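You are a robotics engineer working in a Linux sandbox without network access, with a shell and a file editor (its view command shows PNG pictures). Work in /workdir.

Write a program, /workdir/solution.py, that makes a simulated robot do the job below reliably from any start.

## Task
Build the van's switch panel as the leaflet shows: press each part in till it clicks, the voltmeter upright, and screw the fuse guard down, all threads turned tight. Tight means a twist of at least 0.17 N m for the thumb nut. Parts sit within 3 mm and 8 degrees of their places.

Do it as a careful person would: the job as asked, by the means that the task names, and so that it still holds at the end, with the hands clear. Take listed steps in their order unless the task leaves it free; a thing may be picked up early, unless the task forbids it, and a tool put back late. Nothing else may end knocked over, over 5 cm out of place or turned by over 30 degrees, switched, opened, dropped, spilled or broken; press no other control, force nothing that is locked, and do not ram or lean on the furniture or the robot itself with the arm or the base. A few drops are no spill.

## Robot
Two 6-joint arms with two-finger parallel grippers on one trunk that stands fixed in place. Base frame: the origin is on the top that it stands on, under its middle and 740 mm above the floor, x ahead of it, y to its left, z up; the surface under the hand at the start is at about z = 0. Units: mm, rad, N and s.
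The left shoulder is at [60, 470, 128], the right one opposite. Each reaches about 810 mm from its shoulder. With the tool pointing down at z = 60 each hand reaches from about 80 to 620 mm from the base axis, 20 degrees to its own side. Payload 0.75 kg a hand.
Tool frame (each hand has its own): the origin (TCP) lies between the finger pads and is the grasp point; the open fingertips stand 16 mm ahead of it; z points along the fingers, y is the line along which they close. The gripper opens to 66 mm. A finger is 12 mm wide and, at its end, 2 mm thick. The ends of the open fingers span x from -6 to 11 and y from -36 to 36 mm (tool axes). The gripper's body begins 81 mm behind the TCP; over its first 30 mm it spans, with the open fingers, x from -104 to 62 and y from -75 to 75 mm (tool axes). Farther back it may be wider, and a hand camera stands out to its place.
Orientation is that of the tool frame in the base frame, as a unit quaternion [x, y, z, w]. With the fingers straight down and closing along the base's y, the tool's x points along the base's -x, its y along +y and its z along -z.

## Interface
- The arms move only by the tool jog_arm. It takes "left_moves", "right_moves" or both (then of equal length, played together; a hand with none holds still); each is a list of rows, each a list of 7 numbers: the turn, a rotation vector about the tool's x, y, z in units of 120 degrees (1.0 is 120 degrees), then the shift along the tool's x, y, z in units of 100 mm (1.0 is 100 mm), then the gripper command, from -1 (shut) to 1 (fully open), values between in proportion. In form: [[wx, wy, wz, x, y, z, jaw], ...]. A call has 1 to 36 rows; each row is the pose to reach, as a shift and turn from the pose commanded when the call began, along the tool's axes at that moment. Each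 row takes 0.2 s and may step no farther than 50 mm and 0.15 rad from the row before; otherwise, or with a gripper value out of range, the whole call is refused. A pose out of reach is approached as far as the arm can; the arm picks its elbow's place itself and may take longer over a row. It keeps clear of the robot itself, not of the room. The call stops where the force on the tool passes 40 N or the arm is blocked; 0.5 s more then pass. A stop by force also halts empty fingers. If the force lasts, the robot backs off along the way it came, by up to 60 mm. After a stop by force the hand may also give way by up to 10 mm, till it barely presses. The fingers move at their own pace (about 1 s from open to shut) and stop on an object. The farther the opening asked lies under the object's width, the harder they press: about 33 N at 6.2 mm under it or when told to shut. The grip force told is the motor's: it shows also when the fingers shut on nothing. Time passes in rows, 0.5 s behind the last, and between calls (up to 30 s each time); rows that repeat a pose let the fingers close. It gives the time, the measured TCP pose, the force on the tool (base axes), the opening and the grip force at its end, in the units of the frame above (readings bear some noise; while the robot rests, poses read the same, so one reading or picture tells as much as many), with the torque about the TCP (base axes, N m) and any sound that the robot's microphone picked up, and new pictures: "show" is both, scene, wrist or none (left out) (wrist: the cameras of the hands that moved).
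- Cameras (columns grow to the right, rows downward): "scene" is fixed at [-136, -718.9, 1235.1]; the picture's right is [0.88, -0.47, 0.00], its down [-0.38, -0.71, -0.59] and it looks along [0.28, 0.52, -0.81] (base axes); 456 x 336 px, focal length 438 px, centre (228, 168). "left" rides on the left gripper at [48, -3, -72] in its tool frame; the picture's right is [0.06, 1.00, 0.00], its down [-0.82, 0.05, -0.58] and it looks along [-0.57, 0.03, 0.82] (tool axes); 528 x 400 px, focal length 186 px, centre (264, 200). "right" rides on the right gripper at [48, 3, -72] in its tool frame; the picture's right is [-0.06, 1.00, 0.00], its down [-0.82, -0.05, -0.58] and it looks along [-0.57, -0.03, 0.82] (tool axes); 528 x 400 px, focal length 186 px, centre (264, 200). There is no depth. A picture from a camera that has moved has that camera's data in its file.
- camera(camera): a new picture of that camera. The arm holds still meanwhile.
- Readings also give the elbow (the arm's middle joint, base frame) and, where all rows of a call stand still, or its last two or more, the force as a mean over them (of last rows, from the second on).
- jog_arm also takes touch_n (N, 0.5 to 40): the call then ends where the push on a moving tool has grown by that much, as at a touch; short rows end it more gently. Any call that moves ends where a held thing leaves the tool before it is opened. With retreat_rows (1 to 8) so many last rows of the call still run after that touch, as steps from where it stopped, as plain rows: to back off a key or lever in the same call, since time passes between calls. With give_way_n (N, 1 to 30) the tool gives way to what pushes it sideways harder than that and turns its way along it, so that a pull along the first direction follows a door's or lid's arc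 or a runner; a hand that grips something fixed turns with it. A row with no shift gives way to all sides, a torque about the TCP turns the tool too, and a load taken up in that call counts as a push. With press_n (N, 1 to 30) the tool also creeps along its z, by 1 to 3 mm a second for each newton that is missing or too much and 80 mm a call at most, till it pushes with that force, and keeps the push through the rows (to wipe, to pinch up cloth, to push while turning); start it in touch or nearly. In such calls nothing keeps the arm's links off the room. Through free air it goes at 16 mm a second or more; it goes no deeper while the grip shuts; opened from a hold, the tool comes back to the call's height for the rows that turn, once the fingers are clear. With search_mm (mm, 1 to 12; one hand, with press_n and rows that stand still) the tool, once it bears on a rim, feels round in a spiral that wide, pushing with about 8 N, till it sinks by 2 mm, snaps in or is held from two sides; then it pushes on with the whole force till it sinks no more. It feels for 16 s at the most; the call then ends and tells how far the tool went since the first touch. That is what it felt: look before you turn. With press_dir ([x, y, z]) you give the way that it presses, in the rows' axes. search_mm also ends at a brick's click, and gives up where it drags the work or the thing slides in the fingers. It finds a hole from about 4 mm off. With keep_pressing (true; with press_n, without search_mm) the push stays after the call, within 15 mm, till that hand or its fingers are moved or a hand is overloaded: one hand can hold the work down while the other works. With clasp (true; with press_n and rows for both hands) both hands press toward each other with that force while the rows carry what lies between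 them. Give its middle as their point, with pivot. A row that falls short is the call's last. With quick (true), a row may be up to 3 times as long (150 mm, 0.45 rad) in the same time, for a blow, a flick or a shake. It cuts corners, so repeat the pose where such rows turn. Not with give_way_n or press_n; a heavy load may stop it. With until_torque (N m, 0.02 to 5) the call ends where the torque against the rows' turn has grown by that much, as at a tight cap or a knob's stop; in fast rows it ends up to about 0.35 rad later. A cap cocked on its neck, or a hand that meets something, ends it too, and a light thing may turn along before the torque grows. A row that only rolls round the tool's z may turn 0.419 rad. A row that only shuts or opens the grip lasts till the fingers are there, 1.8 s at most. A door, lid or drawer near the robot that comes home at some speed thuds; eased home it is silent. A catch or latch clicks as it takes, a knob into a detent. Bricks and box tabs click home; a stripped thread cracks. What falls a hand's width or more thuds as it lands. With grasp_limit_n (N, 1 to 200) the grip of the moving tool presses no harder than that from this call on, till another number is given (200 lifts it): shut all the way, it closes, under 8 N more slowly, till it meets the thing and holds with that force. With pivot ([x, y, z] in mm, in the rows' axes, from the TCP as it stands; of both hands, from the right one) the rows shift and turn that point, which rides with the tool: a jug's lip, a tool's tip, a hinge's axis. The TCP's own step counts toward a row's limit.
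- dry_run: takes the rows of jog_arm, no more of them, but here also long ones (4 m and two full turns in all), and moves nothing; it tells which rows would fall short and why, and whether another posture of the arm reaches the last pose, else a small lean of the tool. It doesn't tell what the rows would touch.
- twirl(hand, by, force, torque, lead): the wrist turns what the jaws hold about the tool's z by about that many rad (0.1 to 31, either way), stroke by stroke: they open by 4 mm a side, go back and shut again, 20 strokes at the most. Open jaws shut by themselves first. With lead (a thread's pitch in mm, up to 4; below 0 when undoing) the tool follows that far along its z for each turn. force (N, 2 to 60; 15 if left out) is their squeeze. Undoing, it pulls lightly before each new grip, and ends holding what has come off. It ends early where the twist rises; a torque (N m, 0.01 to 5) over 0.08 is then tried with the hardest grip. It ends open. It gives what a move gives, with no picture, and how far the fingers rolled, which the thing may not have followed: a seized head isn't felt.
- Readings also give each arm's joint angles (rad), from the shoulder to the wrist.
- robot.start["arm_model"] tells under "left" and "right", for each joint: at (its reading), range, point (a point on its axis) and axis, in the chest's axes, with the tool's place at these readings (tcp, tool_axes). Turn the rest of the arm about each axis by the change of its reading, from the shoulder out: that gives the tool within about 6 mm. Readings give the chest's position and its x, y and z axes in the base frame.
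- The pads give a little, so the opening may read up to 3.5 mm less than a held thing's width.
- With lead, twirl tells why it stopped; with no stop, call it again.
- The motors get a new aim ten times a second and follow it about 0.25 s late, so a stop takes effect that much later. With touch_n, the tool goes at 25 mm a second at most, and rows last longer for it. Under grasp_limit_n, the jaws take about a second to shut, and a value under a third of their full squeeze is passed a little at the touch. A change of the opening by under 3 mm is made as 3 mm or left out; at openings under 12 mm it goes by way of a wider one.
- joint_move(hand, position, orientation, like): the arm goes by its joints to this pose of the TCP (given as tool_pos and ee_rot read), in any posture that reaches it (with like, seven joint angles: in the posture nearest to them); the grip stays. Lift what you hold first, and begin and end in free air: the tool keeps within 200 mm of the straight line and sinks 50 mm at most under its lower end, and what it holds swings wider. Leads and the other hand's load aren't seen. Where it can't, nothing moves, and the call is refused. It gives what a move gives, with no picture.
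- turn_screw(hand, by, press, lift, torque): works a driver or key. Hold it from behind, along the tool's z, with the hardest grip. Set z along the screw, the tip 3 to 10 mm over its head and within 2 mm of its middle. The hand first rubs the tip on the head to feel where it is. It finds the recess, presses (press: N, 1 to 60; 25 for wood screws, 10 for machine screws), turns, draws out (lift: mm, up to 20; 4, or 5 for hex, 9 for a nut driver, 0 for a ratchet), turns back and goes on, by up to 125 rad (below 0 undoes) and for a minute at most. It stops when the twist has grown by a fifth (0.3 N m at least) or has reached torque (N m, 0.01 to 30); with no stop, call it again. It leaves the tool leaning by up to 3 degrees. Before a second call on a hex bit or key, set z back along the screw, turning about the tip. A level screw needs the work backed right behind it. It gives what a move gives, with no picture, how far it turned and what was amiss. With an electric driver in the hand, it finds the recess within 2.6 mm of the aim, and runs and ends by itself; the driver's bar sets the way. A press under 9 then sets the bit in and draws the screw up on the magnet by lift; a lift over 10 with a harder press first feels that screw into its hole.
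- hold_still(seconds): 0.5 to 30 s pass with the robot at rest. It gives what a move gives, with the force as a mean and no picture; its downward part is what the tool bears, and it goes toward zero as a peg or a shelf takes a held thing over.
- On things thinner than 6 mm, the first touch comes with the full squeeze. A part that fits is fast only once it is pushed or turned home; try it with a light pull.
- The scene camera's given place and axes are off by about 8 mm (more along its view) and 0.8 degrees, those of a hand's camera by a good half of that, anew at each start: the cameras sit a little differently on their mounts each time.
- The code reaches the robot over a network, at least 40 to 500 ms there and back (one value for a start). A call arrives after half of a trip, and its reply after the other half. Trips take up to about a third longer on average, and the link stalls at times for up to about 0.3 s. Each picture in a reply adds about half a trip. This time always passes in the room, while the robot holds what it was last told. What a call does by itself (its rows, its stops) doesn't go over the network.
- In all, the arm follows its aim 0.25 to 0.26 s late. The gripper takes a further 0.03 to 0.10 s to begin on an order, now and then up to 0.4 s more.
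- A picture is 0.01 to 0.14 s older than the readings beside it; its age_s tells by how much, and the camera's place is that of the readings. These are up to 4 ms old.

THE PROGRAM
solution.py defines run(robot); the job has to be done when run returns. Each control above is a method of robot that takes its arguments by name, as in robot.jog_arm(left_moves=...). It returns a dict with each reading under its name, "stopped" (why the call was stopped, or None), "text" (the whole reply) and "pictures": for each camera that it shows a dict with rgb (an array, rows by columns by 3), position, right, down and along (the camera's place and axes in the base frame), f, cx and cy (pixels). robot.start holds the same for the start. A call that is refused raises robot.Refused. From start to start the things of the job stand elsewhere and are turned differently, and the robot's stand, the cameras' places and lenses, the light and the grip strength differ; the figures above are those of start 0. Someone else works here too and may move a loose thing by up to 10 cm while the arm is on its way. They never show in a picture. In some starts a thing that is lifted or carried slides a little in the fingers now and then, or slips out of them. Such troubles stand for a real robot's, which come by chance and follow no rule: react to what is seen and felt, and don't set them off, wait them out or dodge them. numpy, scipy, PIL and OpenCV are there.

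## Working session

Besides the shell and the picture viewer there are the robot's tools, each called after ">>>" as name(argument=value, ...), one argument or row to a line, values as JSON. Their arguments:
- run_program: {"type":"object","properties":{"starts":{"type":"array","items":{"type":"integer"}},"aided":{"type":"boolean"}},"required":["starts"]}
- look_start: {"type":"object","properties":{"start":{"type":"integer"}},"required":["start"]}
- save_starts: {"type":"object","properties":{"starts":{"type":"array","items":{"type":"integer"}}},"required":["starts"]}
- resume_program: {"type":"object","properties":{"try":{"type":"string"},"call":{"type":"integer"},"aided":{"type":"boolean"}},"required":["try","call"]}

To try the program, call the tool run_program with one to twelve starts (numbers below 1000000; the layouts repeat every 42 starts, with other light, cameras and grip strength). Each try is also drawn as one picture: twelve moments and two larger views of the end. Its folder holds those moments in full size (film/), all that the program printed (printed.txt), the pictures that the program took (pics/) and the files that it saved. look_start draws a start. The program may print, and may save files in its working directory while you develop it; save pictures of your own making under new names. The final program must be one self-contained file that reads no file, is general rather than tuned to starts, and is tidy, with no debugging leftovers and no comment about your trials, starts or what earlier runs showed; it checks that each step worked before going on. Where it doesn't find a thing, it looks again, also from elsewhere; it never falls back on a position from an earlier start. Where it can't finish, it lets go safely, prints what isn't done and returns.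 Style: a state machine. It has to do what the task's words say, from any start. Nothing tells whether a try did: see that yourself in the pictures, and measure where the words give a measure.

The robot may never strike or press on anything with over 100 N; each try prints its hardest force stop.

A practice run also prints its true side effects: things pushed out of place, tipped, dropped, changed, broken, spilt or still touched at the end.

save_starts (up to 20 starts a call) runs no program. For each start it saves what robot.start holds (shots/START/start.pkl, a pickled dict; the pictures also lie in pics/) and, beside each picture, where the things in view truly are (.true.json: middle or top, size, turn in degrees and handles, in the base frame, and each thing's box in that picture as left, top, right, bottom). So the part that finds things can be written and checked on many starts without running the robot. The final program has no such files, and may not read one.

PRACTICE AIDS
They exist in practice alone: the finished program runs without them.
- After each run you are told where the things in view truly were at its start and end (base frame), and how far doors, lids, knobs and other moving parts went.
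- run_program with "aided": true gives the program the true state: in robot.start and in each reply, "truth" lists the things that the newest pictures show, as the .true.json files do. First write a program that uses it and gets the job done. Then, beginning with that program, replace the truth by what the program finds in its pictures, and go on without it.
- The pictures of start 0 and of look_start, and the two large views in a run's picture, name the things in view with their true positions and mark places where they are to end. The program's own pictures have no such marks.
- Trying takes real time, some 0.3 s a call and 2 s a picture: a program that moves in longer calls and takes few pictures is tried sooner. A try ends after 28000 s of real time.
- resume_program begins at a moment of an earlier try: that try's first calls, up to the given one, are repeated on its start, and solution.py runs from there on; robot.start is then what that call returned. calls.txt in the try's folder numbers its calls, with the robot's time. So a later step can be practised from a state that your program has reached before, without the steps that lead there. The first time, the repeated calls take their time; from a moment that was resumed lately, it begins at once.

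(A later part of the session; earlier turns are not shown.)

```bash
cd /workdir && cat src/a_base.py src/b_kit.py
```

```text
"""Builds the van's switch panel with two arms and their hand cameras.

All places are in the bench frame: its origin lies on the bench under the middle of the
console, x points away from the robot, y to its left, z up. Each arm learns where it stands in
that frame, and how far its joints and its camera are off, by looking at the console.
Lengths are in mm, angles in rad unless a name or a call says degrees.
"""
import copy
import itertools
from collections import Counter
from dataclasses import dataclass, field, replace
from functools import cache, cached_property

import cv2
import numpy as np
from scipy.linalg import block_diag
from scipy.ndimage import gaussian_filter1d
from scipy.optimize import least_squares
from scipy.spatial import ConvexHull
from scipy.spatial.transform import Rotation


class Setback(Exception):
    """A step did not work out; the state machine decides what to do next."""


# ----------------------------------------------------------------------------------------------
# Poses, as 4 x 4 matrices
# ----------------------------------------------------------------------------------------------

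def pose(axes=np.eye(3), place=(0, 0, 0)):
    result = np.eye(4)
    result[:3, :3] = axes
    result[:3, 3] = place
    return result


def shift(x, y, z):
    return pose(place=(x, y, z))


def spin(vector):
    return cv2.Rodrigues(np.array(vector, float))[0]


def spin_vector(axes):
    return Rotation.from_matrix(axes[:3, :3]).as_rotvec()


def turn(axis, angle):
    """The pose that is turned by an angle about the coordinate axis 0, 1 or 2."""
    result = np.eye(4)
    i, j = (axis + 1) % 3, (axis + 2) % 3
    result[i, i] = result[j, j] = np.cos(angle)
    result[j, i] = np.sin(angle)
    result[i, j] = -result[j, i]
    return result


def turn_deg(axis, degrees):
    return turn(axis, np.radians(degrees))


def nudge(step):
    """The pose of a rotation vector followed by a shift."""
    return pose(spin(step[:3]), step[3:6])


def difference(start, end):
    """The step that nudges one pose into another, in the axes of the first."""
    step = inverse(start) @ end
    return np.r_[spin_vector(step), step[:3, 3]]


def inverse(frame):
    return pose(frame[:3, :3].T, -frame[:3, :3].T @ frame[:3, 3])


def carry(frame, points):
    return np.asarray(points) @ frame[:3, :3].T + frame[:3, 3]


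def unit(vectors):
    vectors = np.asarray(vectors, float)
    return vectors / np.maximum(np.linalg.norm(vectors, axis=-1, keepdims=True), 1e-12)


def length(vector):
    return float(np.linalg.norm(vector))


def wrap(angle, period=2 * np.pi):
    return (angle + period / 2) % period - period / 2


def heading(vector):
    return np.arctan2(vector[1], vector[0])


def lean(vector):
    """The angle in degrees between a unit vector and straight up."""
    return np.degrees(np.arccos(np.clip(vector[2], -1, 1)))


DOWN = turn_deg(1, 180)


# ----------------------------------------------------------------------------------------------
# Arm kinematics
# ----------------------------------------------------------------------------------------------

UPPER_ARM, ELBOW_SET, FOREARM, HAND_LENGTH = 300.0, 60.0, 300.0, 199.7
FLANGE = turn_deg(1, 90)
FULL_OPENING, FINGERTIP, PAD_MIDDLE = 66.0, 16.0, 3.0
FINGER_BOX = np.array([(x, y, -47) for x in (-32, 0, 32) for y in (0, 17, 35)] + [(-3, 3, 16), (9, 3, 16)])


class Linkage:
    """One arm's six joints, as its motors read them, in the robot's base frame."""

    def __init__(self, name, start):
        model = start["arm_model"][name]
        self.shoulder = np.add(start["chest position"], model["point"][1])
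        self.sense = np.sign(model["axis"][0][2])
        self.low, self.high = np.delete(model["range"], 2, axis=0).T

    def frames(self, q):
        waist = shift(*self.shoulder) @ turn(2, self.sense * q[0])
        upper = waist @ turn(1, q[1])
        elbow = upper @ shift(ELBOW_SET, 0, UPPER_ARM) @ turn(1, q[2] - np.pi / 2)
        wrist = elbow @ shift(FOREARM, 0, 0) @ turn(0, self.sense * q[3])
        hand = wrist @ turn(1, q[4])
        tool = hand @ turn(0, self.sense * q[5]) @ shift(HAND_LENGTH, 0, 0) @ FLANGE
        return waist, upper, elbow, wrist, hand, tool

    def tool(self, q):
        return self.frames(q)[-1]

    def axes(self, q):
        """A point on each joint's axis, the axis itself, and the tool's pose."""
        frames = self.frames(q)
        columns = ((2, self.sense), (1, 1), (1, 1), (0, self.sense), (1, 1), (2, self.sense))
        axes = np.array([frame[:3, i] * sign for frame, (i, sign) in zip(frames, columns)])
        return np.array([frame[:3, 3] for frame in frames]), axes, frames[-1]

    def sharpened(self, q, tool):
        """Joint readings made finer by the reading of the tool's pose."""
        points, axes, own = self.axes(q)
        slopes = np.vstack([axes.T / 7e-4, np.cross(axes, own[:3, 3] - points).T / 0.06, np.eye(6) / 5e-4])
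        errors = np.r_[spin_vector(tool @ inverse(own)) / 7e-4, (tool - own)[:3, 3] / 0.06, np.zeros(6)]
        return q + np.linalg.lstsq(slopes, errors, rcond=None)[0]

    def weight_torques(self, q):
        points, axes, tool = self.axes(q)
        weights = (((points[1] + points[2]) / 2, 8.0, 1), ((points[2] + points[3]) / 2, 9.0, 2),
                   (carry(tool, (0, 0, -110)), 9.0, 5))
        torques = np.zeros(6)
        for centre, weight, last_joint in weights:
            arms = centre - points
            about = (axes[:, 1] * arms[:, 0] - axes[:, 0] * arms[:, 1]) * weight / 1000
            torques[:last_joint + 1] += about[:last_joint + 1]
        return torques

    def solutions(self, tool):
        """The elbow-up joint angles that give a tool pose, whatever the joints' ranges."""
        wrist = carry(tool, (0, 0, -HAND_LENGTH)) - self.shoulder
        out, span, upper = np.hypot(*wrist[:2]), length(wrist), np.hypot(UPPER_ARM, ELBOW_SET)
        if not 60 < span < upper + FOREARM - 0.2:
            return []
        waist = heading(wrist)
        rise = np.arctan2(wrist[2], out) + np.arccos(
            (upper ** 2 + span ** 2 - FOREARM ** 2) / (2 * upper * span))
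        shoulder = np.pi / 2 - rise - np.arctan2(ELBOW_SET, UPPER_ARM)
        pitch = -np.arctan2(wrist[2] - upper * np.sin(rise), out - upper * np.cos(rise))
        m = (turn(2, waist) @ turn(1, pitch))[:3, :3].T @ tool[:3, :3] @ FLANGE[:3, :3].T
        return [np.array([self.sense * waist, shoulder, pitch - shoulder + np.pi / 2,
                          self.sense * np.arctan2(s * m[1, 0], -s * m[2, 0]),
                          s * np.arccos(np.clip(m[0, 0], -1, 1)),
                          self.sense * np.arctan2(s * m[0, 1], s * m[0, 2])]) for s in (1, -1)]

    def nearest(self, tool, q):
        found = [q + wrap(option - q) for option in self.solutions(tool)]
        return min(found, key=lambda option: np.abs(option - q).sum()) if found else None

    def room(self, q):
        """How far the joint nearest to its stop is from it."""
        return float(np.minimum(q - self.low, self.high - q).min())

    def too_near_foot(self, q, opening):
        """Whether the robot would hold the fingers back from the eight-sided foot of their own arm."""
        if q[2] < 2.2:
            return False
        finger = FINGER_BOX + (0, opening / 2, 0)
        x, y, z = (carry(self.tool(q), np.vstack([finger, finger * (1, -1, 1)])) - self.shoulder).T
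        return bool(((np.hypot(x, y) < 104 + 8 * abs(np.sin(2 * np.arctan2(y, x)))) & (z < 10)).any())


# ----------------------------------------------------------------------------------------------
# Shapes
# ----------------------------------------------------------------------------------------------

class Solid:
    """A painted box between two corners."""

    def __init__(self, paint, size, heights, at=(0, 0)):
        half = np.multiply(size, (0.5, 0.5))
        self.paint = paint
        self.low, self.high = np.r_[np.subtract(at, half), heights[0]], np.r_[at + half, heights[1]]
        self.middle, self.half = (self.low + self.high) / 2, (self.high - self.low) / 2

    def corners(self):
        return np.array(list(itertools.product(*zip(self.low, self.high))))

    def hull(self):
        return self.corners()

    def spans(self, eye, rays):
        first, second = (self.low - eye) / rays, (self.high - eye) / rays
        return np.minimum(first, second), np.maximum(first, second)

    def entry(self, eye, rays):
        """How far along each ray the solid begins; infinite where the ray misses it."""
        near, far = self.spans(eye, rays)
        near = np.maximum(np.maximum(near[..., 0], near[..., 1]), near[..., 2])
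        far = np.minimum(np.minimum(far[..., 0], far[..., 1]), far[..., 2])
        return np.where((near < far) & (near > 0), near, np.inf)

    def edges(self, eye, spacing):
        """Points on the edges that the eye faces, and the edges' directions."""
        points, directions = [], []
        for axis, signs in itertools.product(range(3), itertools.product((-1, 1), repeat=2)):
            corner = np.insert(signs, axis, 0)
            if (corner * (eye - self.middle) > self.half).any():
                count = int(2 * self.half[axis] / spacing)
                along = np.eye(3)[axis]
                points.append(self.middle + (corner + np.outer(spread(count), along)) * self.half)
                directions += [along] * count
        return np.vstack(points + [np.zeros((0, 3))]), np.reshape(directions, (-1, 3))


class Drum(Solid):
    """A painted cylinder along z."""

    def hull(self):
        angles = np.pi * spread(36)
        return self.middle + self.half * [(np.cos(a), np.sin(a), end) for a in angles for end in (-1, 1)]

    def spans(self, eye, rays):
        near, far = super().spans(eye, rays)
        x, y = eye[..., 0] - self.middle[0], eye[..., 1] - self.middle[1]
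        speed, ahead = rays[..., 0] ** 2 + rays[..., 1] ** 2, -rays[..., 0] * x - rays[..., 1] * y
        chord = np.sqrt(np.maximum(ahead ** 2 - speed * (x ** 2 + y ** 2 - self.half[0] ** 2), 0))
        near[..., 0], far[..., 0] = (ahead - chord) / speed, (ahead + chord) / speed
        return near, far

    def edges(self, eye, spacing):
        offset, radius = eye - self.middle, self.half[0]
        angles = np.pi * spread(int(2 * np.pi * radius / spacing))
        outward = np.c_[np.cos(angles), np.sin(angles), 0 * angles]
        points, directions = [], []
        for end in (-1, 1):
            faced = outward[(outward @ offset > radius) | (end * offset[2] > self.half[2])]
            points.append(self.middle + radius * faced + (0, 0, end * self.half[2]))
            directions.append(np.cross((0, 0, 1), faced))
        if length(offset[:2]) > radius:
            heights = spread(int(2 * self.half[2] / spacing)) * self.half[2]
            for angle in heading(offset) + np.array([-1, 1]) * np.arccos(radius / length(offset[:2])):
                points.append(self.middle + [(radius * np.cos(angle), radius * np.sin(angle), 0)]
                              + np.outer(heights, (0, 0, 1)))
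                directions.append(np.tile((0, 0, 1), (len(heights), 1)))
        return np.vstack(points), np.vstack(directions)


def spread(count):
    """So many evenly spaced values that lie well inside -1 to 1."""
    return (2 * np.arange(count) + 1) / max(count, 1) - 1


def first_hit(solids, eye, rays):
    """The index of the solid that each ray meets first, -1 for none, and how far along it."""
    rays = np.where(rays == 0, 1e-9, rays)
    entries = np.array([solid.entry(eye, rays) for solid in solids])
    depth = entries.min(0)
    return np.where(np.isfinite(depth), entries.argmin(0), -1), depth


# ----------------------------------------------------------------------------------------------
# The kit
# ----------------------------------------------------------------------------------------------

MAT, RACK, FACE = 9.0, 17.0, 53.0
MAT_SIZE, MAT_AT, RACK_SIZE, RACK_AT = (280.0, 860.0), (-10.0, 0.0), (19.0, 191.0), (0.2, 310.0)
CONSOLE, GUARD = (150.0, 320.0), (205.0, 26.0)
COLUMNS = (108.0, 69.0, 30.0, -9.0)
ROCKER_ROW, FUSE_ROW = 33.9, -46.0
ROCKER_HOLE, ROUND_HOLE = (36.2, 20.8), 28.4
ROUND_HOLES = {"voltmeter": (33.9, -78.0), "charger": (33.9, -130.0), "outlet": (-40.0, -130.0)}
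SHAFT, SHAFT_TOP = (-40.0, -85.0), FACE + 13
STUDS, STUD_TOP = ((-46.0, 140.0), (-46.0, -41.0)), FACE + 25


def floor_height(points):
    """The height of the bench, the mat or the console under points, a little inside their rims."""
    height = 0.0
    for size, at, top in ((MAT_SIZE, MAT_AT, MAT), (RACK_SIZE, RACK_AT, RACK), (CONSOLE, (0, 0), FACE)):
        inside = (np.multiply(size, 0.5) - abs(points[..., :2] - at)).min(-1)
        height = np.where((inside > -1.5) & (points[..., 2] > top - 2) | (inside > 2.5), top, height)
    return height


@dataclass(eq=False)
class Part:
    """A part of the kit. Its own z points up when it is seated, its x along its longer side.

    It meets the console at the height "entry" above its seat, and the fingers bring it down to
    "leeway" above it. The voltmeter's "dial" is the angle from its x to the top of its scale.
    "decoys" are spots where it was sought in vain, "picks" the tool poses that were tried on it.
    """
    name: str
    kind: str
    solids: list
    seat: np.ndarray
    entry: float
    leeway: float
    unseen: tuple = ()
    place: np.ndarray = None
    dial: float = None
    done: bool = False
    tumbled: bool = False
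    decoys: list = field(default_factory=list)
    picks: list = field(default_factory=list)

    @property
    def round(self):
        return isinstance(self.solids[0], Drum)

    @property
    def colour(self):
        """The paint by which the part is best told from the others."""
        return next((solid.paint for solid in self.solids if solid.paint not in ("black", "steel", "white", "hole")
                     and solid.half[2] > 0.5), "black")

    @property
    def half(self):
        return np.max([solid.high for solid in self.solids], axis=0)

    @cached_property
    def hull(self):
        return np.vstack([solid.hull() for solid in (*self.solids, *self.unseen) if solid.half[2] > 0.5])

    @cached_property
    def balls(self):
        """Balls without thickness all over the part's hull."""
        points = np.vstack([self.hull * (t, 1, 1) for t in np.linspace(1, 0, int(self.half[0] / 20) + 1)])
        return np.c_[points, np.zeros(len(points))]

    @cached_property
    def undersides(self):
        """The directions, in the part's frame, that can point down while it rests on level ground."""
        faces = np.unique(ConvexHull(self.hull).equations.round(3), axis=0)
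        normals, depths = unit(faces[:, :3]), -faces[:, 3]
        return normals[depths < np.where(normals @ normals.T > 0.85, depths, np.inf).min(1) + 0.01]

    @property
    def surely_in(self):
        """The height above its seat under which the part has found its way in, the guard with both its ends."""
        return self.leeway + 3 if self.kind == "guard" else (self.entry + self.leeway) / 2

    @property
    def started(self):
        """Whether the part was last seen standing in its seat, whether or not it is home."""
        foot = carry(self.place, (0, 0, -self.half[2])) - carry(self.seat, (0, 0, -self.half[2]))
        return length(foot[:2]) < 3 and lean(self.place[:3, 2]) < 26 and foot[2] < self.surely_in + 2

    @property
    def sunk(self):
        """Whether the part was last seen so deep in its seat that pulling it would lift the console."""
        return self.started and (self.place - self.seat)[2, 3] < 4.2

    def askew(self, place):
        """By how many degrees a pose turns the voltmeter's scale from upright."""
        return wrap(np.degrees(heading(place[:3, 0])) + self.dial, 360)

    def toppled(self, place):
        """The pose turned on to its nearest underside."""
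        down = place[:3, :3] @ self.undersides[(self.undersides @ place[2, :3]).argmin()]
        axis = np.cross(down, (0, 0, -1))
        return pose(spin(unit(axis) * np.arctan2(length(axis), -down[2])) @ place[:3, :3], place[:3, 3])

    def on_level_ground(self, place):
        return np.ptp(floor_height(carry(place, 1.15 * self.hull) + (0, 0, 100))) == 0

    def wobble(self, place):
        """By how many degrees a pose on level ground misses a stable one."""
        return lean(self.toppled(place)[:3, :3] @ place[2, :3]) if self.on_level_ground(place) else 0.0

    def hover(self, places):
        """How far the part's lowest point is above the bench, the mat or the console in each pose."""
        points = self.hull @ places[..., :3, :3].swapaxes(-1, -2) + places[..., None, :3, 3]
        return (points[..., 2] - floor_height(points)).min(-1)

    def bodies(self, place=None):
        return [(self.place if place is None else place, solid) for solid in (*self.solids, *self.unseen)]


def discs(height, *layers):
    return [Drum(paint, size, (height - 0.1, height + 0.02 * (i + 1))) for i, (paint, size) in enumerate(layers)]


def kit():
    """The parts in the leaflet's order."""
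    parts = []
    for colour, y in zip(("yellow", "blue", "green", "red"), COLUMNS):
        solids = [Solid("black", (35.0, 20.2), (-17, 5)), Solid(colour, (43.2, 24), (5, 7.3)),
                  Solid(colour, (36.6, 19.4), (7.3, 16.6))]
        parts.append(Part(colour + " rocker", "rocker", solids, shift(ROCKER_ROW, y, FACE - 5), 22, 11))
    tops = {"voltmeter": [("steel", 33.4), ("white", 31)], "charger": [("teal", 33.4), ("black", 25)],
            "outlet": [("black", 33.4), ("white", 21.3), ("black", 18.2), ("brass", 4)]}
    for name, ((bezel, size), *layers) in tops.items():
        solids = [Drum("black", 27.7, (-17, 6.5)), Drum(bezel, 35.6, (6.5, 15.6)), Drum(bezel, size, (15.6, 16.7))]
        seat = shift(*ROUND_HOLES[name], FACE - 6.5)
        parts.append(Part(name, "module", solids + discs(16.7, *layers), seat, 23.5, 6))
    solids = [Drum("black", 24, (-8, 7)), Drum("black", 22.6, (7, 8)), Drum("hole", 6, (-8.02, -7.9))]
    parts.append(Part("knob", "knob", solids, shift(*SHAFT, FACE + 10), 11, 4))
    for colour, y in zip(("orange", "red", "brown", "blue"), COLUMNS):
        solids = [Solid(colour, (18.9, 4.9), (-2.7, 9.5)), Solid("print", (7.6, 4.4), (9.4, 9.52))]
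        solids += [Solid("steel", (5.3, 0.8), (-9.5, -2.7), (x, 0)) for x in (-4.55, 4.55)]
        seat = shift(FUSE_ROW, y, FACE + 2.7) @ turn_deg(2, 90)
        parts.append(Part(colour + " fuse", "fuse", solids, seat, 6.8, 5.5))
    seat = shift(*np.mean(STUDS, axis=0), FACE + 9) @ turn_deg(2, 90)
    solids = [Solid("clear", GUARD, (8.9, 9))] + [Drum("any", 6.4, (8.9, 9.02), (x, 0)) for x in (-90.5, 90.5)]
    parts.append(Part("guard", "guard", solids, seat, STUD_TOP - FACE, 1, (Solid("any", GUARD, (-9, 8.9)),)))
    for name, stud in zip(("left nut", "right nut"), STUDS):
        solids = [Drum("brass", 25, (-3.5, 6.5)), Drum("brass", 12, (-6.5, -3.5)), *discs(6.5, ("hole", 6))]
        parts.append(Part(name, "nut", solids, shift(*stud, FACE + 24), 7.5, 6))
    return parts


def furniture(robot_foot):
    """All that stands fixed on the bench, as (pose, solid)."""
    solids = [Solid("table", (740, 1170), (-50, 0), (0, robot_foot[1])),
              Solid("wood", MAT_SIZE, (0, MAT - 0.1), MAT_AT), Solid("mat", MAT_SIZE, (MAT - 0.1, MAT), MAT_AT),
              Solid("wood", CONSOLE, (MAT, FACE - 3)), Solid("white", CONSOLE, (FACE - 3, FACE)),
              Solid("grey", RACK_SIZE, (MAT, RACK), RACK_AT),
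              Drum("any", 12, (FACE, FACE + 1.5), SHAFT), Drum("any", 6, (FACE, SHAFT_TOP), SHAFT)]
    solids += [Drum("any", 6, (FACE, STUD_TOP), stud) for stud in STUDS]
    solids += [Solid("grey", (11, 25), (FACE, FACE + 3.3), (FUSE_ROW, y)) for y in COLUMNS]
    solids += [Solid("any", size, (FACE - 1, FACE + 0.1), at)
               for size, at in (((72, 160), (17, 50)), ((50, 90), (26, -104)), ((50, 86), (-48, -108)))]
    solids += [Solid("black", (26, 26), (MAT, MAT + 14), (69 * i, 154 * j)) for i in (-1, 1) for j in (-1, 1)]
    bodies = [(np.eye(4), solid) for solid in solids]
    bodies.append((shift(148, 15, 0) @ turn_deg(1, 30), Solid("any", (140, 500), (0, 320), (70, 0))))
    robot = [Drum("any", 110, (0, 30)), Drum("any", 60, (0, 600))]
    for y in (-470, 470):
        robot += [Drum("any", 200, (0, 20), (60, y)), Drum("any", 134, (0, 160), (60, y)),
                  Solid("any", (260, 280), (0, 130), (-50, y))]
    return bodies + [(shift(*robot_foot[:2], 0), solid) for solid in robot]
```

```bash
cd /workdir && cat src/e_find.py
```

```text
# ----------------------------------------------------------------------------------------------
# Colours
# ----------------------------------------------------------------------------------------------

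BACKDROPS = {"table": (160, 160, 160), "mat": (100, 112, 127), "white": (228, 225, 220)}
GREY = (100, 100, 100)
# Each paint is a mix of tones: a colour, the brightness range it shows in, its spread and its share.
PAINTS = {
    "table": [(GREY, 148, 172, 0, 0.7), (GREY, 90, 190, 0, 0.3)],
    "mat": [(BACKDROPS["mat"], 103, 123, 0.1, 0.7), (BACKDROPS["mat"], 60, 140, 0.2, 0.3)],
    "white": [(GREY, 195, 255, 0, 0.75), (GREY, 90, 255, 0, 0.25)],
    "black": [(GREY, 15, 95, 0, 0.9), (GREY, 15, 230, 0, 0.1)],
    "grey": [(GREY, 15, 255, 0, 1)],
    "hole": [((60, 48, 25), 0, 60, 0.6, 1)],
    "steel": [(GREY, 50, 255, 0, 0.75), (GREY, 235, 255, 0, 0.25)],
    "wood": [((105, 80, 55), 35, 130, 0.3, 1)],
    "yellow": [((155, 126, 35), 40, 200, 0.18, 1)],
    "green": [((51, 92, 60), 20, 140, 0.22, 1)],
    "red": [((145, 48, 47), 30, 180, 0.22, 1)],
    "blue": [((55, 75, 130), 30, 170, 0.2, 1)],
    "orange": [((185, 116, 52), 60, 230, 0.2, 1)],
    "brown": [((120, 84, 66), 35, 190, 0.22, 1)],
    "teal": [((54, 120, 122), 40, 200, 0.22, 1)],
    "clear": [((146, 160, 165), 130, 200, 0.3, 0.8), ((130, 137, 145), 125, 255, 0.5, 0.2)],
    "brass": [((130, 101, 42), 35, 200, 0.2, 0.75), ((250, 242, 170), 180, 255, 0.6, 0.25)],
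}
PAINT_NAMES = [*PAINTS, "any"]
ANY = PAINT_NAMES.index("any")
GLOSSY = ("yellow", "green", "red", "blue", "orange", "brown", "teal")
EVIDENCE = 3.0


def colour_cells(rgb):
    """The cell of the likelihood table for each colour: brightness, red over green, blue over green."""
    red, green, blue = rgb[..., 0], rgb[..., 1], rgb[..., 2]
    light = np.clip((red + green + blue) / 24, 0, 31).astype(np.int32)
    first, second = (np.clip((channel - green) / 3 + 48, 0, 95).astype(np.int32) for channel in (red, blue))
    return (light * 96 + first) * 96 + second


def likelihood_table(glare):
    """For each paint, the log likelihood of each cell, against that of an unknown surface.

    With glare, the glossy paints may also show washed out, light or dark.
    """
    light, first, second = np.meshgrid(np.arange(4, 256, 8), *[np.arange(-142.5, 144, 3)] * 2,
                                       indexing="ij", sparse=True)
    table = []
    for name, tones in PAINTS.items():
        density = 0
        if glare and name in GLOSSY:
            tint = np.subtract(tones[0][0], np.mean(tones[0][0]))
            tones = tones + [(185 + tint, 125, 245, 0.35, 0.4), (80 + 0.35 * tint, 50, 110, 0.35, 0.15)]
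        for (red, green, blue), darkest, lightest, spread_, share in tones:
            angle = np.arctan2(blue - green, red - green)
            strength = np.hypot(blue - green, red - green) * (3 * light / (red + green + blue)) ** 0.75
            along = first * np.cos(angle) + second * np.sin(angle) - strength
            across = second * np.cos(angle) - first * np.sin(angle)
            noise = 2.5 + 0.012 * light
            wide, narrow = np.hypot(noise, spread_ * strength), np.hypot(noise, 0.07 * strength * (1 + glare))
            outside = np.maximum(np.maximum(darkest - light, light - lightest), 0) / 6
            density = density + share / (wide * narrow * (lightest - darkest + 15)) * (
                1 + ((along / wide) ** 2 + (across / narrow) ** 2 + outside ** 2) / 8) ** -5
        table.append(np.log(density.ravel() * 4e5 + np.exp(-EVIDENCE)))
    return np.array(table + [0 * table[0]], np.float32)


LIKELIHOODS = {glare: likelihood_table(glare) for glare in (False, True)}


def paint_numbers(solids):
    return np.array([PAINT_NAMES.index(solid.paint) if solid.paint in PAINTS else ANY for solid in solids])


class Look:
    """A view in even light, with what the known scene would show at each pixel."""

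    def __init__(self, view, scene, glare=False):
        self.view, self.likelihood = view, LIKELIHOODS[glare]
        rows, columns = view.free.shape
        self.grid = np.stack(np.meshgrid(np.arange(1, columns, 2.0), np.arange(1, rows, 2.0)), -1)
        self.rays = view.rays(self.grid)
        self.depth = np.full(self.grid.shape[:2], 1e4, np.float32)
        self.backdrop = np.full(self.grid.shape[:2], ANY)
        self.add(scene.bodies)
        self.rgb = view.rgb * self.gain()
        self.cells = self.possible_cells()

    def add(self, bodies):
        """Draws solids into the backdrop."""
        for place, solid in bodies:
            corners = carry(inverse(self.view.camera) @ place, solid.corners())
            if corners[:, 2].max() < 1:
                continue
            pixels = self.view.pixels(corners) / 2 if corners[:, 2].min() > 1 else np.array([(0, 0), (1e3, 1e3)])
            (left, top), (right, bottom) = np.clip([pixels.min(0), pixels.max(0) + 1], 0, 1e3).astype(int)
            window = np.s_[top:bottom, left:right]
            eye = carry(inverse(place), self.view.camera[:3, 3])
            _, depth = first_hit([solid], eye, self.rays[window] @ place[:3, :3])
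            self.backdrop[window][depth < self.depth[window]] = paint_numbers([solid])[0]
            self.depth[window] = np.minimum(self.depth[window], depth)

    def including(self, bodies):
        other = copy.copy(self)
        other.depth, other.backdrop = self.depth.copy(), self.backdrop.copy()
        other.add(bodies)
        return other

    def gain(self):
        """The factor for each pixel and channel that gives the bench and the mat their own colours."""
        wanted = np.array([BACKDROPS.get(name, (0, 0, 0)) for name in PAINT_NAMES], np.float32)[self.backdrop]
        seen = sample(self.view.rgb, self.grid)
        usable = (wanted[..., 0] > 0) & (sample(self.view.free, self.grid) > 0.99)
        ratios = np.log((wanted + 1) / (seen + 1))
        unclipped = usable & (seen.max(2) < 250)
        if unclipped.sum() < 200:
            return np.float32(1)
        light = ratios.mean(2)
        cast = np.median((ratios - light[..., None])[unclipped], axis=0)
        usable &= abs(ratios - light[..., None] - cast).max(2) < 0.07
        field_ = np.full(light.shape, np.median(light[unclipped]), np.float32)
        for width, tolerance in ((30, 0.5), (14, 0.25), (8, 0.15)):
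            weight = (usable & (abs(light - field_) < tolerance)).astype(np.float32)
            field_ += cv2.GaussianBlur((light - field_) * weight, (0, 0), width) / (
                cv2.GaussianBlur(weight, (0, 0), width) + 0.02)
        return np.exp(cv2.resize(field_, self.view.free.shape[::-1])[..., None] + cast).astype(np.float32)

    def possible_cells(self):
        """Each pixel's colour cell, and those that it would have if its red had been cut off by overexposure."""
        red, green, blue = cv2.split(cv2.GaussianBlur(self.rgb, (0, 0), 0.5))
        cut_off = (self.view.rgb[..., 0] > 212) & (red > blue + 25)
        return np.array([colour_cells(np.dstack([np.maximum(red, level * cut_off), green, blue])) for level in (0, 190, 235)])

    def at(self, image, pixels, scale=1):
        column, row = np.moveaxis((pixels / scale).astype(int), -1, 0)
        return image[row.clip(0, image.shape[0] - 1), column.clip(0, image.shape[1] - 1)]

    def evidence(self, paints, pixels):
        """From -1 to 1: how much better than the backdrop each of some paints explains each pixel."""
        cells = np.array([self.at(layer, pixels) for layer in self.cells])
        backdrop = np.max([self.likelihood[self.at(self.backdrop, pixels + offset, 2), cells]
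                           for offset in ((-1, -1), (1, 1), (-1, 1), (1, -1))], axis=(0, 1))
        return np.array([np.clip((self.likelihood[paint, cells].max(0) - backdrop) / EVIDENCE, -1, 1) * (paint != ANY)
                         for paint in paints])

    def open_to(self, points, slack=4.0):
        """Whether neither the hand nor the scene hides points."""
        seen = carry(inverse(self.view.camera), points)
        pixels = self.view.pixels(seen)
        return ((self.at(self.view.free, pixels) > 0.5) & (seen[..., 2] > 20)
                & (self.at(self.depth, pixels, 2) > seen[..., 2] - slack))


# ----------------------------------------------------------------------------------------------
# Finding a part's pose
# ----------------------------------------------------------------------------------------------

class Match:
    """Scores poses of a part near a spot by how well its paints cover what some looks show there.

    Its "traces" are the signs of any of its paints; against unknown things, greys are no such sign.
    """

    def __init__(self, part, spot, looks, rays_across=19):
        self.part, self.radius = part, length(part.half[1:] if part.round else part.half)
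        self.eyes, self.rays, self.values, self.traces, self.limits = [], [], [], [], []
        coloured = np.array([[solid.paint in (*GLOSSY, "brass")] for solid in part.solids])
        disc = np.stack(np.meshgrid(*[spread(rays_across)] * 2), -1).reshape(-1, 2)
        disc = disc[np.hypot(*disc.T) < 1] * (self.radius + 5)
        self.cell = (2 * (self.radius + 5) / rays_across) ** 2
        for look in looks:
            eye = look.view.camera[:3, 3]
            ahead = unit(spot - eye)
            right = unit(np.cross(look.view.camera[:3, 1], ahead))
            points = spot + disc @ [right, np.cross(ahead, right)]
            points = points[look.open_to(points, self.radius + 5)]
            pixels = look.view.project(points)
            values = look.evidence(paint_numbers(part.solids), pixels)
            self.limits.append((look.at(look.depth, pixels, 2) + 2) / ((points - eye) @ look.view.camera[:3, 2]))
            self.eyes.append(eye)
            self.rays.append(points - eye)
            self.values.append(np.vstack([values, 0 * values[:1]]))
            self.traces.append((values * (coloured | (look.at(look.backdrop, pixels, 2) != ANY))).max(0))

    def covered(self, places):
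        """For each look, the solid that each ray meets in each pose."""
        for eye, rays, limits in zip(self.eyes, self.rays, self.limits):
            local = ((vectors @ places[:, :3, :3]).astype(np.float32) for vectors in (eye - places[:, None, :3, 3], rays))
            hits, depths = first_hit(self.part.solids, *local)
            yield np.where(depths < limits, hits, -1)

    def scores(self, places):
        return sum(values[hits, np.arange(values.shape[1])].sum(1)
                   for values, hits in zip(self.values, self.covered(places)))

    def middle(self, guess):
        """The point that lies behind the middle of the part's paints in all looks."""
        normal, right = 0.02 * np.eye(3), 0.02 * guess
        for eye, rays, traces in zip(self.eyes, self.rays, self.traces):
            weights = np.maximum(traces - 0.3, 0)
            if weights.sum() > 1:
                ray = unit(weights @ rays)
                across = np.eye(3) - np.outer(ray, ray)
                normal, right = normal + across, right + across @ eye
        return np.linalg.solve(normal, right)

    def quality(self, place):
        """From -1 to 1: how well the paints fit inside the outline, less what is left over around it."""
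        inside, left_over, count = 0.0, 0.0, 1e-6
        for values, traces, (hits,) in zip(self.values, self.traces, self.covered(place[None])):
            inside += values[hits, np.arange(len(hits))].sum()
            left_over += np.maximum(traces - 0.5, 0)[hits < 0].sum()
            count += (hits >= 0).sum()
        return (inside - left_over) / max(count, 0.6 * self.part.half[0] * self.part.half[1] * 4 / self.cell)

    def search(self, places, spreads, keep=4, brood=24):
        """Improves the best of some resting poses by ever smaller random steps; gives them best first."""
        chance = np.random.default_rng(0)
        places = settled(self.part, places)
        places = places[np.argsort(-self.scores(places))[:keep]]
        for spread_ in spreads:
            steps = chance.normal(size=(brood, 6)) * spread_
            steps[0] = 0
            tried = settled(self.part, places[:, None] @ np.array([nudge(step) for step in steps]))
            scores = self.scores(tried.reshape(-1, 4, 4)).reshape(len(places), brood)
            order = np.argsort(-scores.max(1))[:max(2, 3 * len(places) // 4)]
            places = tried[order, scores.argmax(1)[order]]
        return places


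def settled(part, places):
    """Poses lowered or raised until they rest on what lies under them."""
    places = places.copy()
    places[..., 2, 3] -= part.hover(places)
    return places


def orientations(round_):
    """Turns that come near any way in which a part may lie."""
    turns = []
    for tilt in range(0, 181, 30):
        for yaw in np.linspace(0, 360, max(1, round(14 * np.sin(np.radians(tilt)))), endpoint=False):
            turns += [turn_deg(2, yaw) @ turn_deg(0, tilt) @ turn_deg(2, spin_)
                      for spin_ in ((0,) if round_ else range(0, 180, 30))]
    return np.array(turns)


ORIENTATIONS = {round_: orientations(round_) for round_ in (False, True)}


def edge_finds(look, part, place, reach):
    """Points on a part's paint edges, the pixels at which the look shows them, and the normals there."""
    view, to_part = look.view, inverse(place) @ look.view.camera
    to_camera, eye = inverse(to_part), to_part[:3, 3]
    edges = [solid.edges(eye, 1.5) for solid in part.solids if solid.paint != "print"]
    points, along = (np.vstack(column) for column in zip(*edges))
    pixels, tangents, normals = view.across(carry(to_camera, points), along @ to_part[:3, :3])
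    _, depth = first_hit(part.solids, eye, points - eye)
    good = ((1 - depth) * length(eye) < 0.5) & look.open_to(carry(place, points))
    sides = []
    for side in (-1, 1):
        hits, _ = first_hit(part.solids, eye, view.rays(pixels + 0.3 * side * normals) @ place[:3, :3])
        backdrop = look.at(look.backdrop, pixels + 1.5 * side * normals, 2)
        sides.append(np.where(hits < 0, backdrop, paint_numbers(part.solids)[hits])[:, None])
        good &= look.at(view.free, pixels + (1 + reach / 2) * side * normals) > 0.5
    steps, before, after = profiles(look.rgb, pixels, tangents, normals, reach)
    leads = [np.tanh((look.likelihood[sides[0], cells] - look.likelihood[sides[1], cells]) / EVIDENCE)
             for cells in (colour_cells(before), colour_cells(after))]
    change = np.linalg.norm(np.sqrt(after.clip(0)) - np.sqrt(before.clip(0)), axis=-1)
    offsets, strength = strongest(steps, change * np.clip(0.25 + leads[0] - leads[1], 0, 1.25), reach)
    good &= (sides[0] != sides[1])[:, 0]
    found = good & (strength > 0.6)
    return points[found], (pixels + offsets[:, None] * normals)[found], normals[found], good.sum()


def refine(part, place, looks, reaches=(4, 3, 2, 1.5), spreads=(0.3, 0.3, 0.3, 8, 8, 8), frame=None):
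    """Moves a pose until the part's edges lie on those in the looks; gives it and the share that do.

    Each look may be off by a fraction of a pixel. The spreads tell how far the part may turn
    about a frame's axes and shift along them.
    """
    expected, slips = place, np.zeros((len(looks), 2))
    pivot = np.eye(4) if frame is None else inverse(place) @ frame
    axes, lever = pivot[:3, :3].T, np.cross(np.eye(3), pivot[:3, 3]).T
    weighted = np.block([[axes, 0 * axes], [axes @ lever, axes]]) / np.array(spreads)[:, None]
    trust = block_diag(weighted.T @ weighted, np.eye(slips.size) / 0.4 ** 2)
    for reach in reaches:
        finds = [edge_finds(look, part, place, reach) for look in looks]
        for _ in range(3):
            rows, errors = [], []
            for i, (look, (points, pixels, normals, _)) in enumerate(zip(looks, finds)):
                to_camera = inverse(look.view.camera) @ place
                seen = carry(to_camera, points)
                slopes = look.view.slopes(seen, normals) @ to_camera[:3, :3]
                rows.append(np.c_[np.cross(points, slopes), slopes, np.kron(np.eye(len(looks))[i], normals)])
                errors.append(((pixels - look.view.pixels(seen) - slips[i]) * normals).sum(1))
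            rows, errors = np.vstack(rows), np.concatenate(errors)
            weights = 1 / (1 + (2.5 * errors / reach) ** 2) ** 2
            pull = trust @ np.r_[difference(place, expected), -slips.ravel()]
            step = np.linalg.solve(rows.T @ (rows * weights[:, None]) + trust, rows.T @ (weights * errors) + pull)
            place, slips = place @ nudge(step), slips + step[6:].reshape(-1, 2)
    return place, np.exp(-(errors / 0.8) ** 2).sum() / (sum(find[3] for find in finds) + 10)


def fit_near(part, spot, looks):
    """The resting pose near a spot that fits the looks best, and its quality."""
    if not looks:
        return shift(*spot), 0.0
    for _ in range(2):
        spot = Match(part, spot, looks).middle(spot)
    match, fine = Match(part, spot, looks), Match(part, spot, looks, 36)
    spreads = [np.r_[[0.16] * 3, [match.radius / 8] * 3] * scale for scale in (1, 0.8, 0.6, 0.4)]
    starts = shift(*spot) @ ORIENTATIONS[part.round]
    tilts = np.digitize(starts[:, 2, 2], (-0.8, 0.8))
    found = [match.search(starts[tilts == tilt], spreads, 8 if tilt == 1 else 3) for tilt in range(3)]
    places = [*found[1][:2], *(settled(part, part.toppled(places[0])) for places in found)]
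    return polish(part, places, looks, fine)


def polish(part, places, looks, match):
    """The best of some poses and of their near rivals, refined, and its quality."""
    best = max((judge(part, place, looks, match) for place in places), key=lambda fit: fit[1])
    if best[1] > 0.1:
        level = part.toppled(best[0])
        rivals = [level, level @ turn_deg(0, 180), best[0] @ turn_deg(0, 180),
                  best[0] @ shift(0, 0, 4), best[0] @ shift(0, 0, -4)]
        best = max([best] + [judge(part, settled(part, rival), looks, match) for rival in rivals], key=lambda fit: fit[1])
    return best


def judge(part, place, looks, match):
    """A pose refined, and from -1 to 1 how well its paints, its edges and its footing fit."""
    place, edges = refine(part, place, looks)
    footing = 0.05 * np.clip(abs(part.hover(place)) - 1.5, 0, 4) + 0.02 * np.clip(part.wobble(place) - 6, 0, 6)
    unlikely = 0.08 * (part.round and not part.tumbled and place[2, 2] < -0.3)
    return place, (match.quality(place) + edges) / 2 - footing - unlikely


def best_fit(part, looks, guesses):
    """The best of some guesses (handicap, pose, spreads, frame of the spreads), refined, and its quality."""
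    match, fits = Match(part, guesses[0][1][:3, 3], looks, 36), []
    for handicap, place, spreads, frame in guesses:
        place, edges = refine(part, place, looks, spreads=spreads, frame=frame)
        fits.append((place, (edges if part.kind == "guard" else (match.quality(place) + edges) / 2) - handicap))
    return max(fits, key=lambda fit: fit[1])


def fit_at_rest(part, place, looks):
    """A resting part's pose corrected by looks. On level ground it can only lie on an underside.

    A single look leaves the height free, as it would else be made up for along the line of sight.
    """
    tilt, height = 0.02, 0.5
    if part.on_level_ground(place) and part.wobble(place) < 8 and abs(part.hover(place)) < 2.5 and place[2, 3] < FACE:
        place, tilt, height = settled(part, part.toppled(place)), 0.002, 0.05
    spreads = (tilt, tilt, 0.1, 4, 4, height) if len(looks) > 1 else (tilt, tilt, 0.1, 1.2, 1.2, 0.8)
    return best_fit(part, looks, [(0, place, spreads, shift(*place[:3, 3]))])


def fit_in_hand(part, place, look):
    """A held part's pose, which may have turned or slid between the pads, and the fit's quality.

    One picture tells little about depth, so that stays as it was unless the part has clearly turned.
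    """
    pads, camera = look.view.tool @ shift(PAD_MIDDLE, 0, FINGERTIP - 4), look.view.camera
    ahead = unit(place[:3, 3] - camera[:3, 3])
    right = unit(np.cross(camera[:3, 1], ahead))
    sight = pose(np.array([right, np.cross(ahead, right), ahead]).T, place[:3, 3])
    guesses = [(0, place, (0.003, 0.003, 0.01, 0.4, 0.25, 0.03), sight)]
    guesses += [(0.1, shift(*(aside * sight[:3, 1])) @ place, (0.003, 0.003, 0.01, 0.4, 2, 0.03), sight)
                for aside in (-3, 0, 3)]
    for angle, out in ((0, 0), (0, 3), (0, 7), (-15, 0), (15, 0), (-35, 0), (35, 0)):
        slid = pads @ shift(0, 0, out) @ turn_deg(1, angle) @ inverse(pads) @ place
        handicap = (0.35 if part.kind == "fuse" else 0.16) + abs(angle) / 600
        guesses.append((handicap, slid, (0.03, 0.1, 0.05, 3, 0.5, 3), pads))
    return best_fit(part, [look], guesses)


def fit_at_seat(part, looks):
    """The pose of a part that stands in its seat, and the fit's quality. A fuse may lean along its slot."""
    guesses = [(0, shift(0, 0, height) @ part.seat, (0.04, 0.04, 0.02, 0.7, 0.7, 2), part.seat)
               for height in np.arange(0, part.surely_in + 2, 3)]
    if part.kind == "fuse":
        guesses = []
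        for height, angle in ((0, 0), (2.5, 0), (2.5, -10), (2.5, 10), (5.5, 0), (5.5, -17), (5.5, 17)):
            tips = shift(0, 0, height - part.half[2]) @ part.seat
            place = tips @ turn_deg(1, angle) @ shift(0, 0, part.half[2])
            guesses.append((0, place, (0.005 + 0.008 * height, 0.01 + 0.01 * height, 0.03, 0.7, 0.7, 0.3), tips))
    return best_fit(part, looks, guesses)


def bore_down(part, place, looks):
    """The knob's pose, turned over if its bore shows as a dark spot at the wrong end."""
    ring = np.array([(np.cos(angle), np.sin(angle), 0) for angle in np.pi * spread(16)])
    votes = 0.01 * place[2, 2]
    for look, end in itertools.product(looks, (-1, 1)):
        face = place @ shift(0, 0, end * part.half[2])
        facing = end * unit(look.view.camera[:3, 3] - face[:3, 3]) @ face[:3, 2]
        middle, rim = (carry(face, np.vstack([radius * ring for radius in radii])) for radii in ((1, 2, 3), (6.5, 8)))
        if facing > 0.25 and look.open_to(middle).all():
            inner, outer = (sample(look.rgb, look.view.project(points)).mean(1) for points in (middle, rim))
            darker = 1 - np.percentile(inner, 20) / np.median(outer)
            #dev log('bore', look.view.id, end, round(facing, 2), round(darker, 2))
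            votes -= end * facing * np.clip(darker - 0.15, -0.1, 0.3)
    return place if votes >= 0 else place @ turn_deg(0, 180)


def dial_marks():
    """Points on the dark marks of the voltmeter's face, with x towards the top of its scale."""
    def stroke(start, end):
        return np.linspace(start, end, int(2 * length(np.subtract(end, start))) + 1)

    def ray(degrees, inner, outer):
        return carry(turn_deg(2, degrees), stroke((inner, 0, 0), (outer, 0, 0)))

    marks = [ray(15 * i, 12.3, 13.7) for i in range(-8, 9)] + [ray(120, -1.5, 11.5)]
    marks += [stroke((-11.7, 0, 0), (-6.2, y, 0)) for y in (-2.2, 2.2)]
    marks += [ray(60 * i, 8.3, 8.3) + stroke((-1, y, 0), (1, y, 0)) for i in range(-2, 2) for y in (-1.1, 1.1)]
    return np.vstack(marks)


DIAL_MARKS, DIAL_PITCH = dial_marks(), 0.25


def read_dial(part, place, looks):
    """The angle in degrees from the voltmeter's x to the top of its scale; None if that is not seen."""
    steps = np.arange(-20, 20, DIAL_PITCH)
    grid = np.stack([*np.meshgrid(steps, steps), np.full((len(steps),) * 2, part.half[2])], -1)
    angles, scores = np.arange(0, 360, 1.0), []
    marks = np.array([carry(turn_deg(2, angle), DIAL_MARKS)[:, :2] for angle in angles])
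    offsets = np.stack(np.meshgrid(*[np.arange(-3, 3.1, 0.4)] * 2), -1).reshape(-1, 1, 2) - steps[0]
    for look in looks:
        if unit(look.view.camera[:3, 3] - place[:3, 3]) @ place[:3, 2] > 0.5:
            green = sample(look.rgb[..., 1], look.view.project(carry(place, grid)))
            paper = cv2.morphologyEx(green, cv2.MORPH_CLOSE, np.ones((11, 11)))
            dark = np.minimum(1 - green / (paper + 1), 0.4) * (paper > 0.6 * np.median(paper[50:-50, 50:-50]))
            dark = ((dark - cv2.GaussianBlur(dark, (0, 0), 8)) * look.open_to(carry(place, grid))).astype(np.float32)
            scores.append([sample(dark, (turned + offsets) / DIAL_PITCH + 0.5).mean(1).max() for turned in marks])
    if not scores:
        return None
    scores = gaussian_filter1d(np.sum(scores, axis=0), 1, mode="wrap")
    best = angles[scores.argmax()]
    #dev log('dial scores', scores.max().round(3), (scores[abs(wrap(angles - best, 360)) > 25].max() / scores.max()).round(2))
    return float(best) if scores[abs(wrap(angles - best, 360)) > 25].max() < 0.8 * scores.max() else None
```

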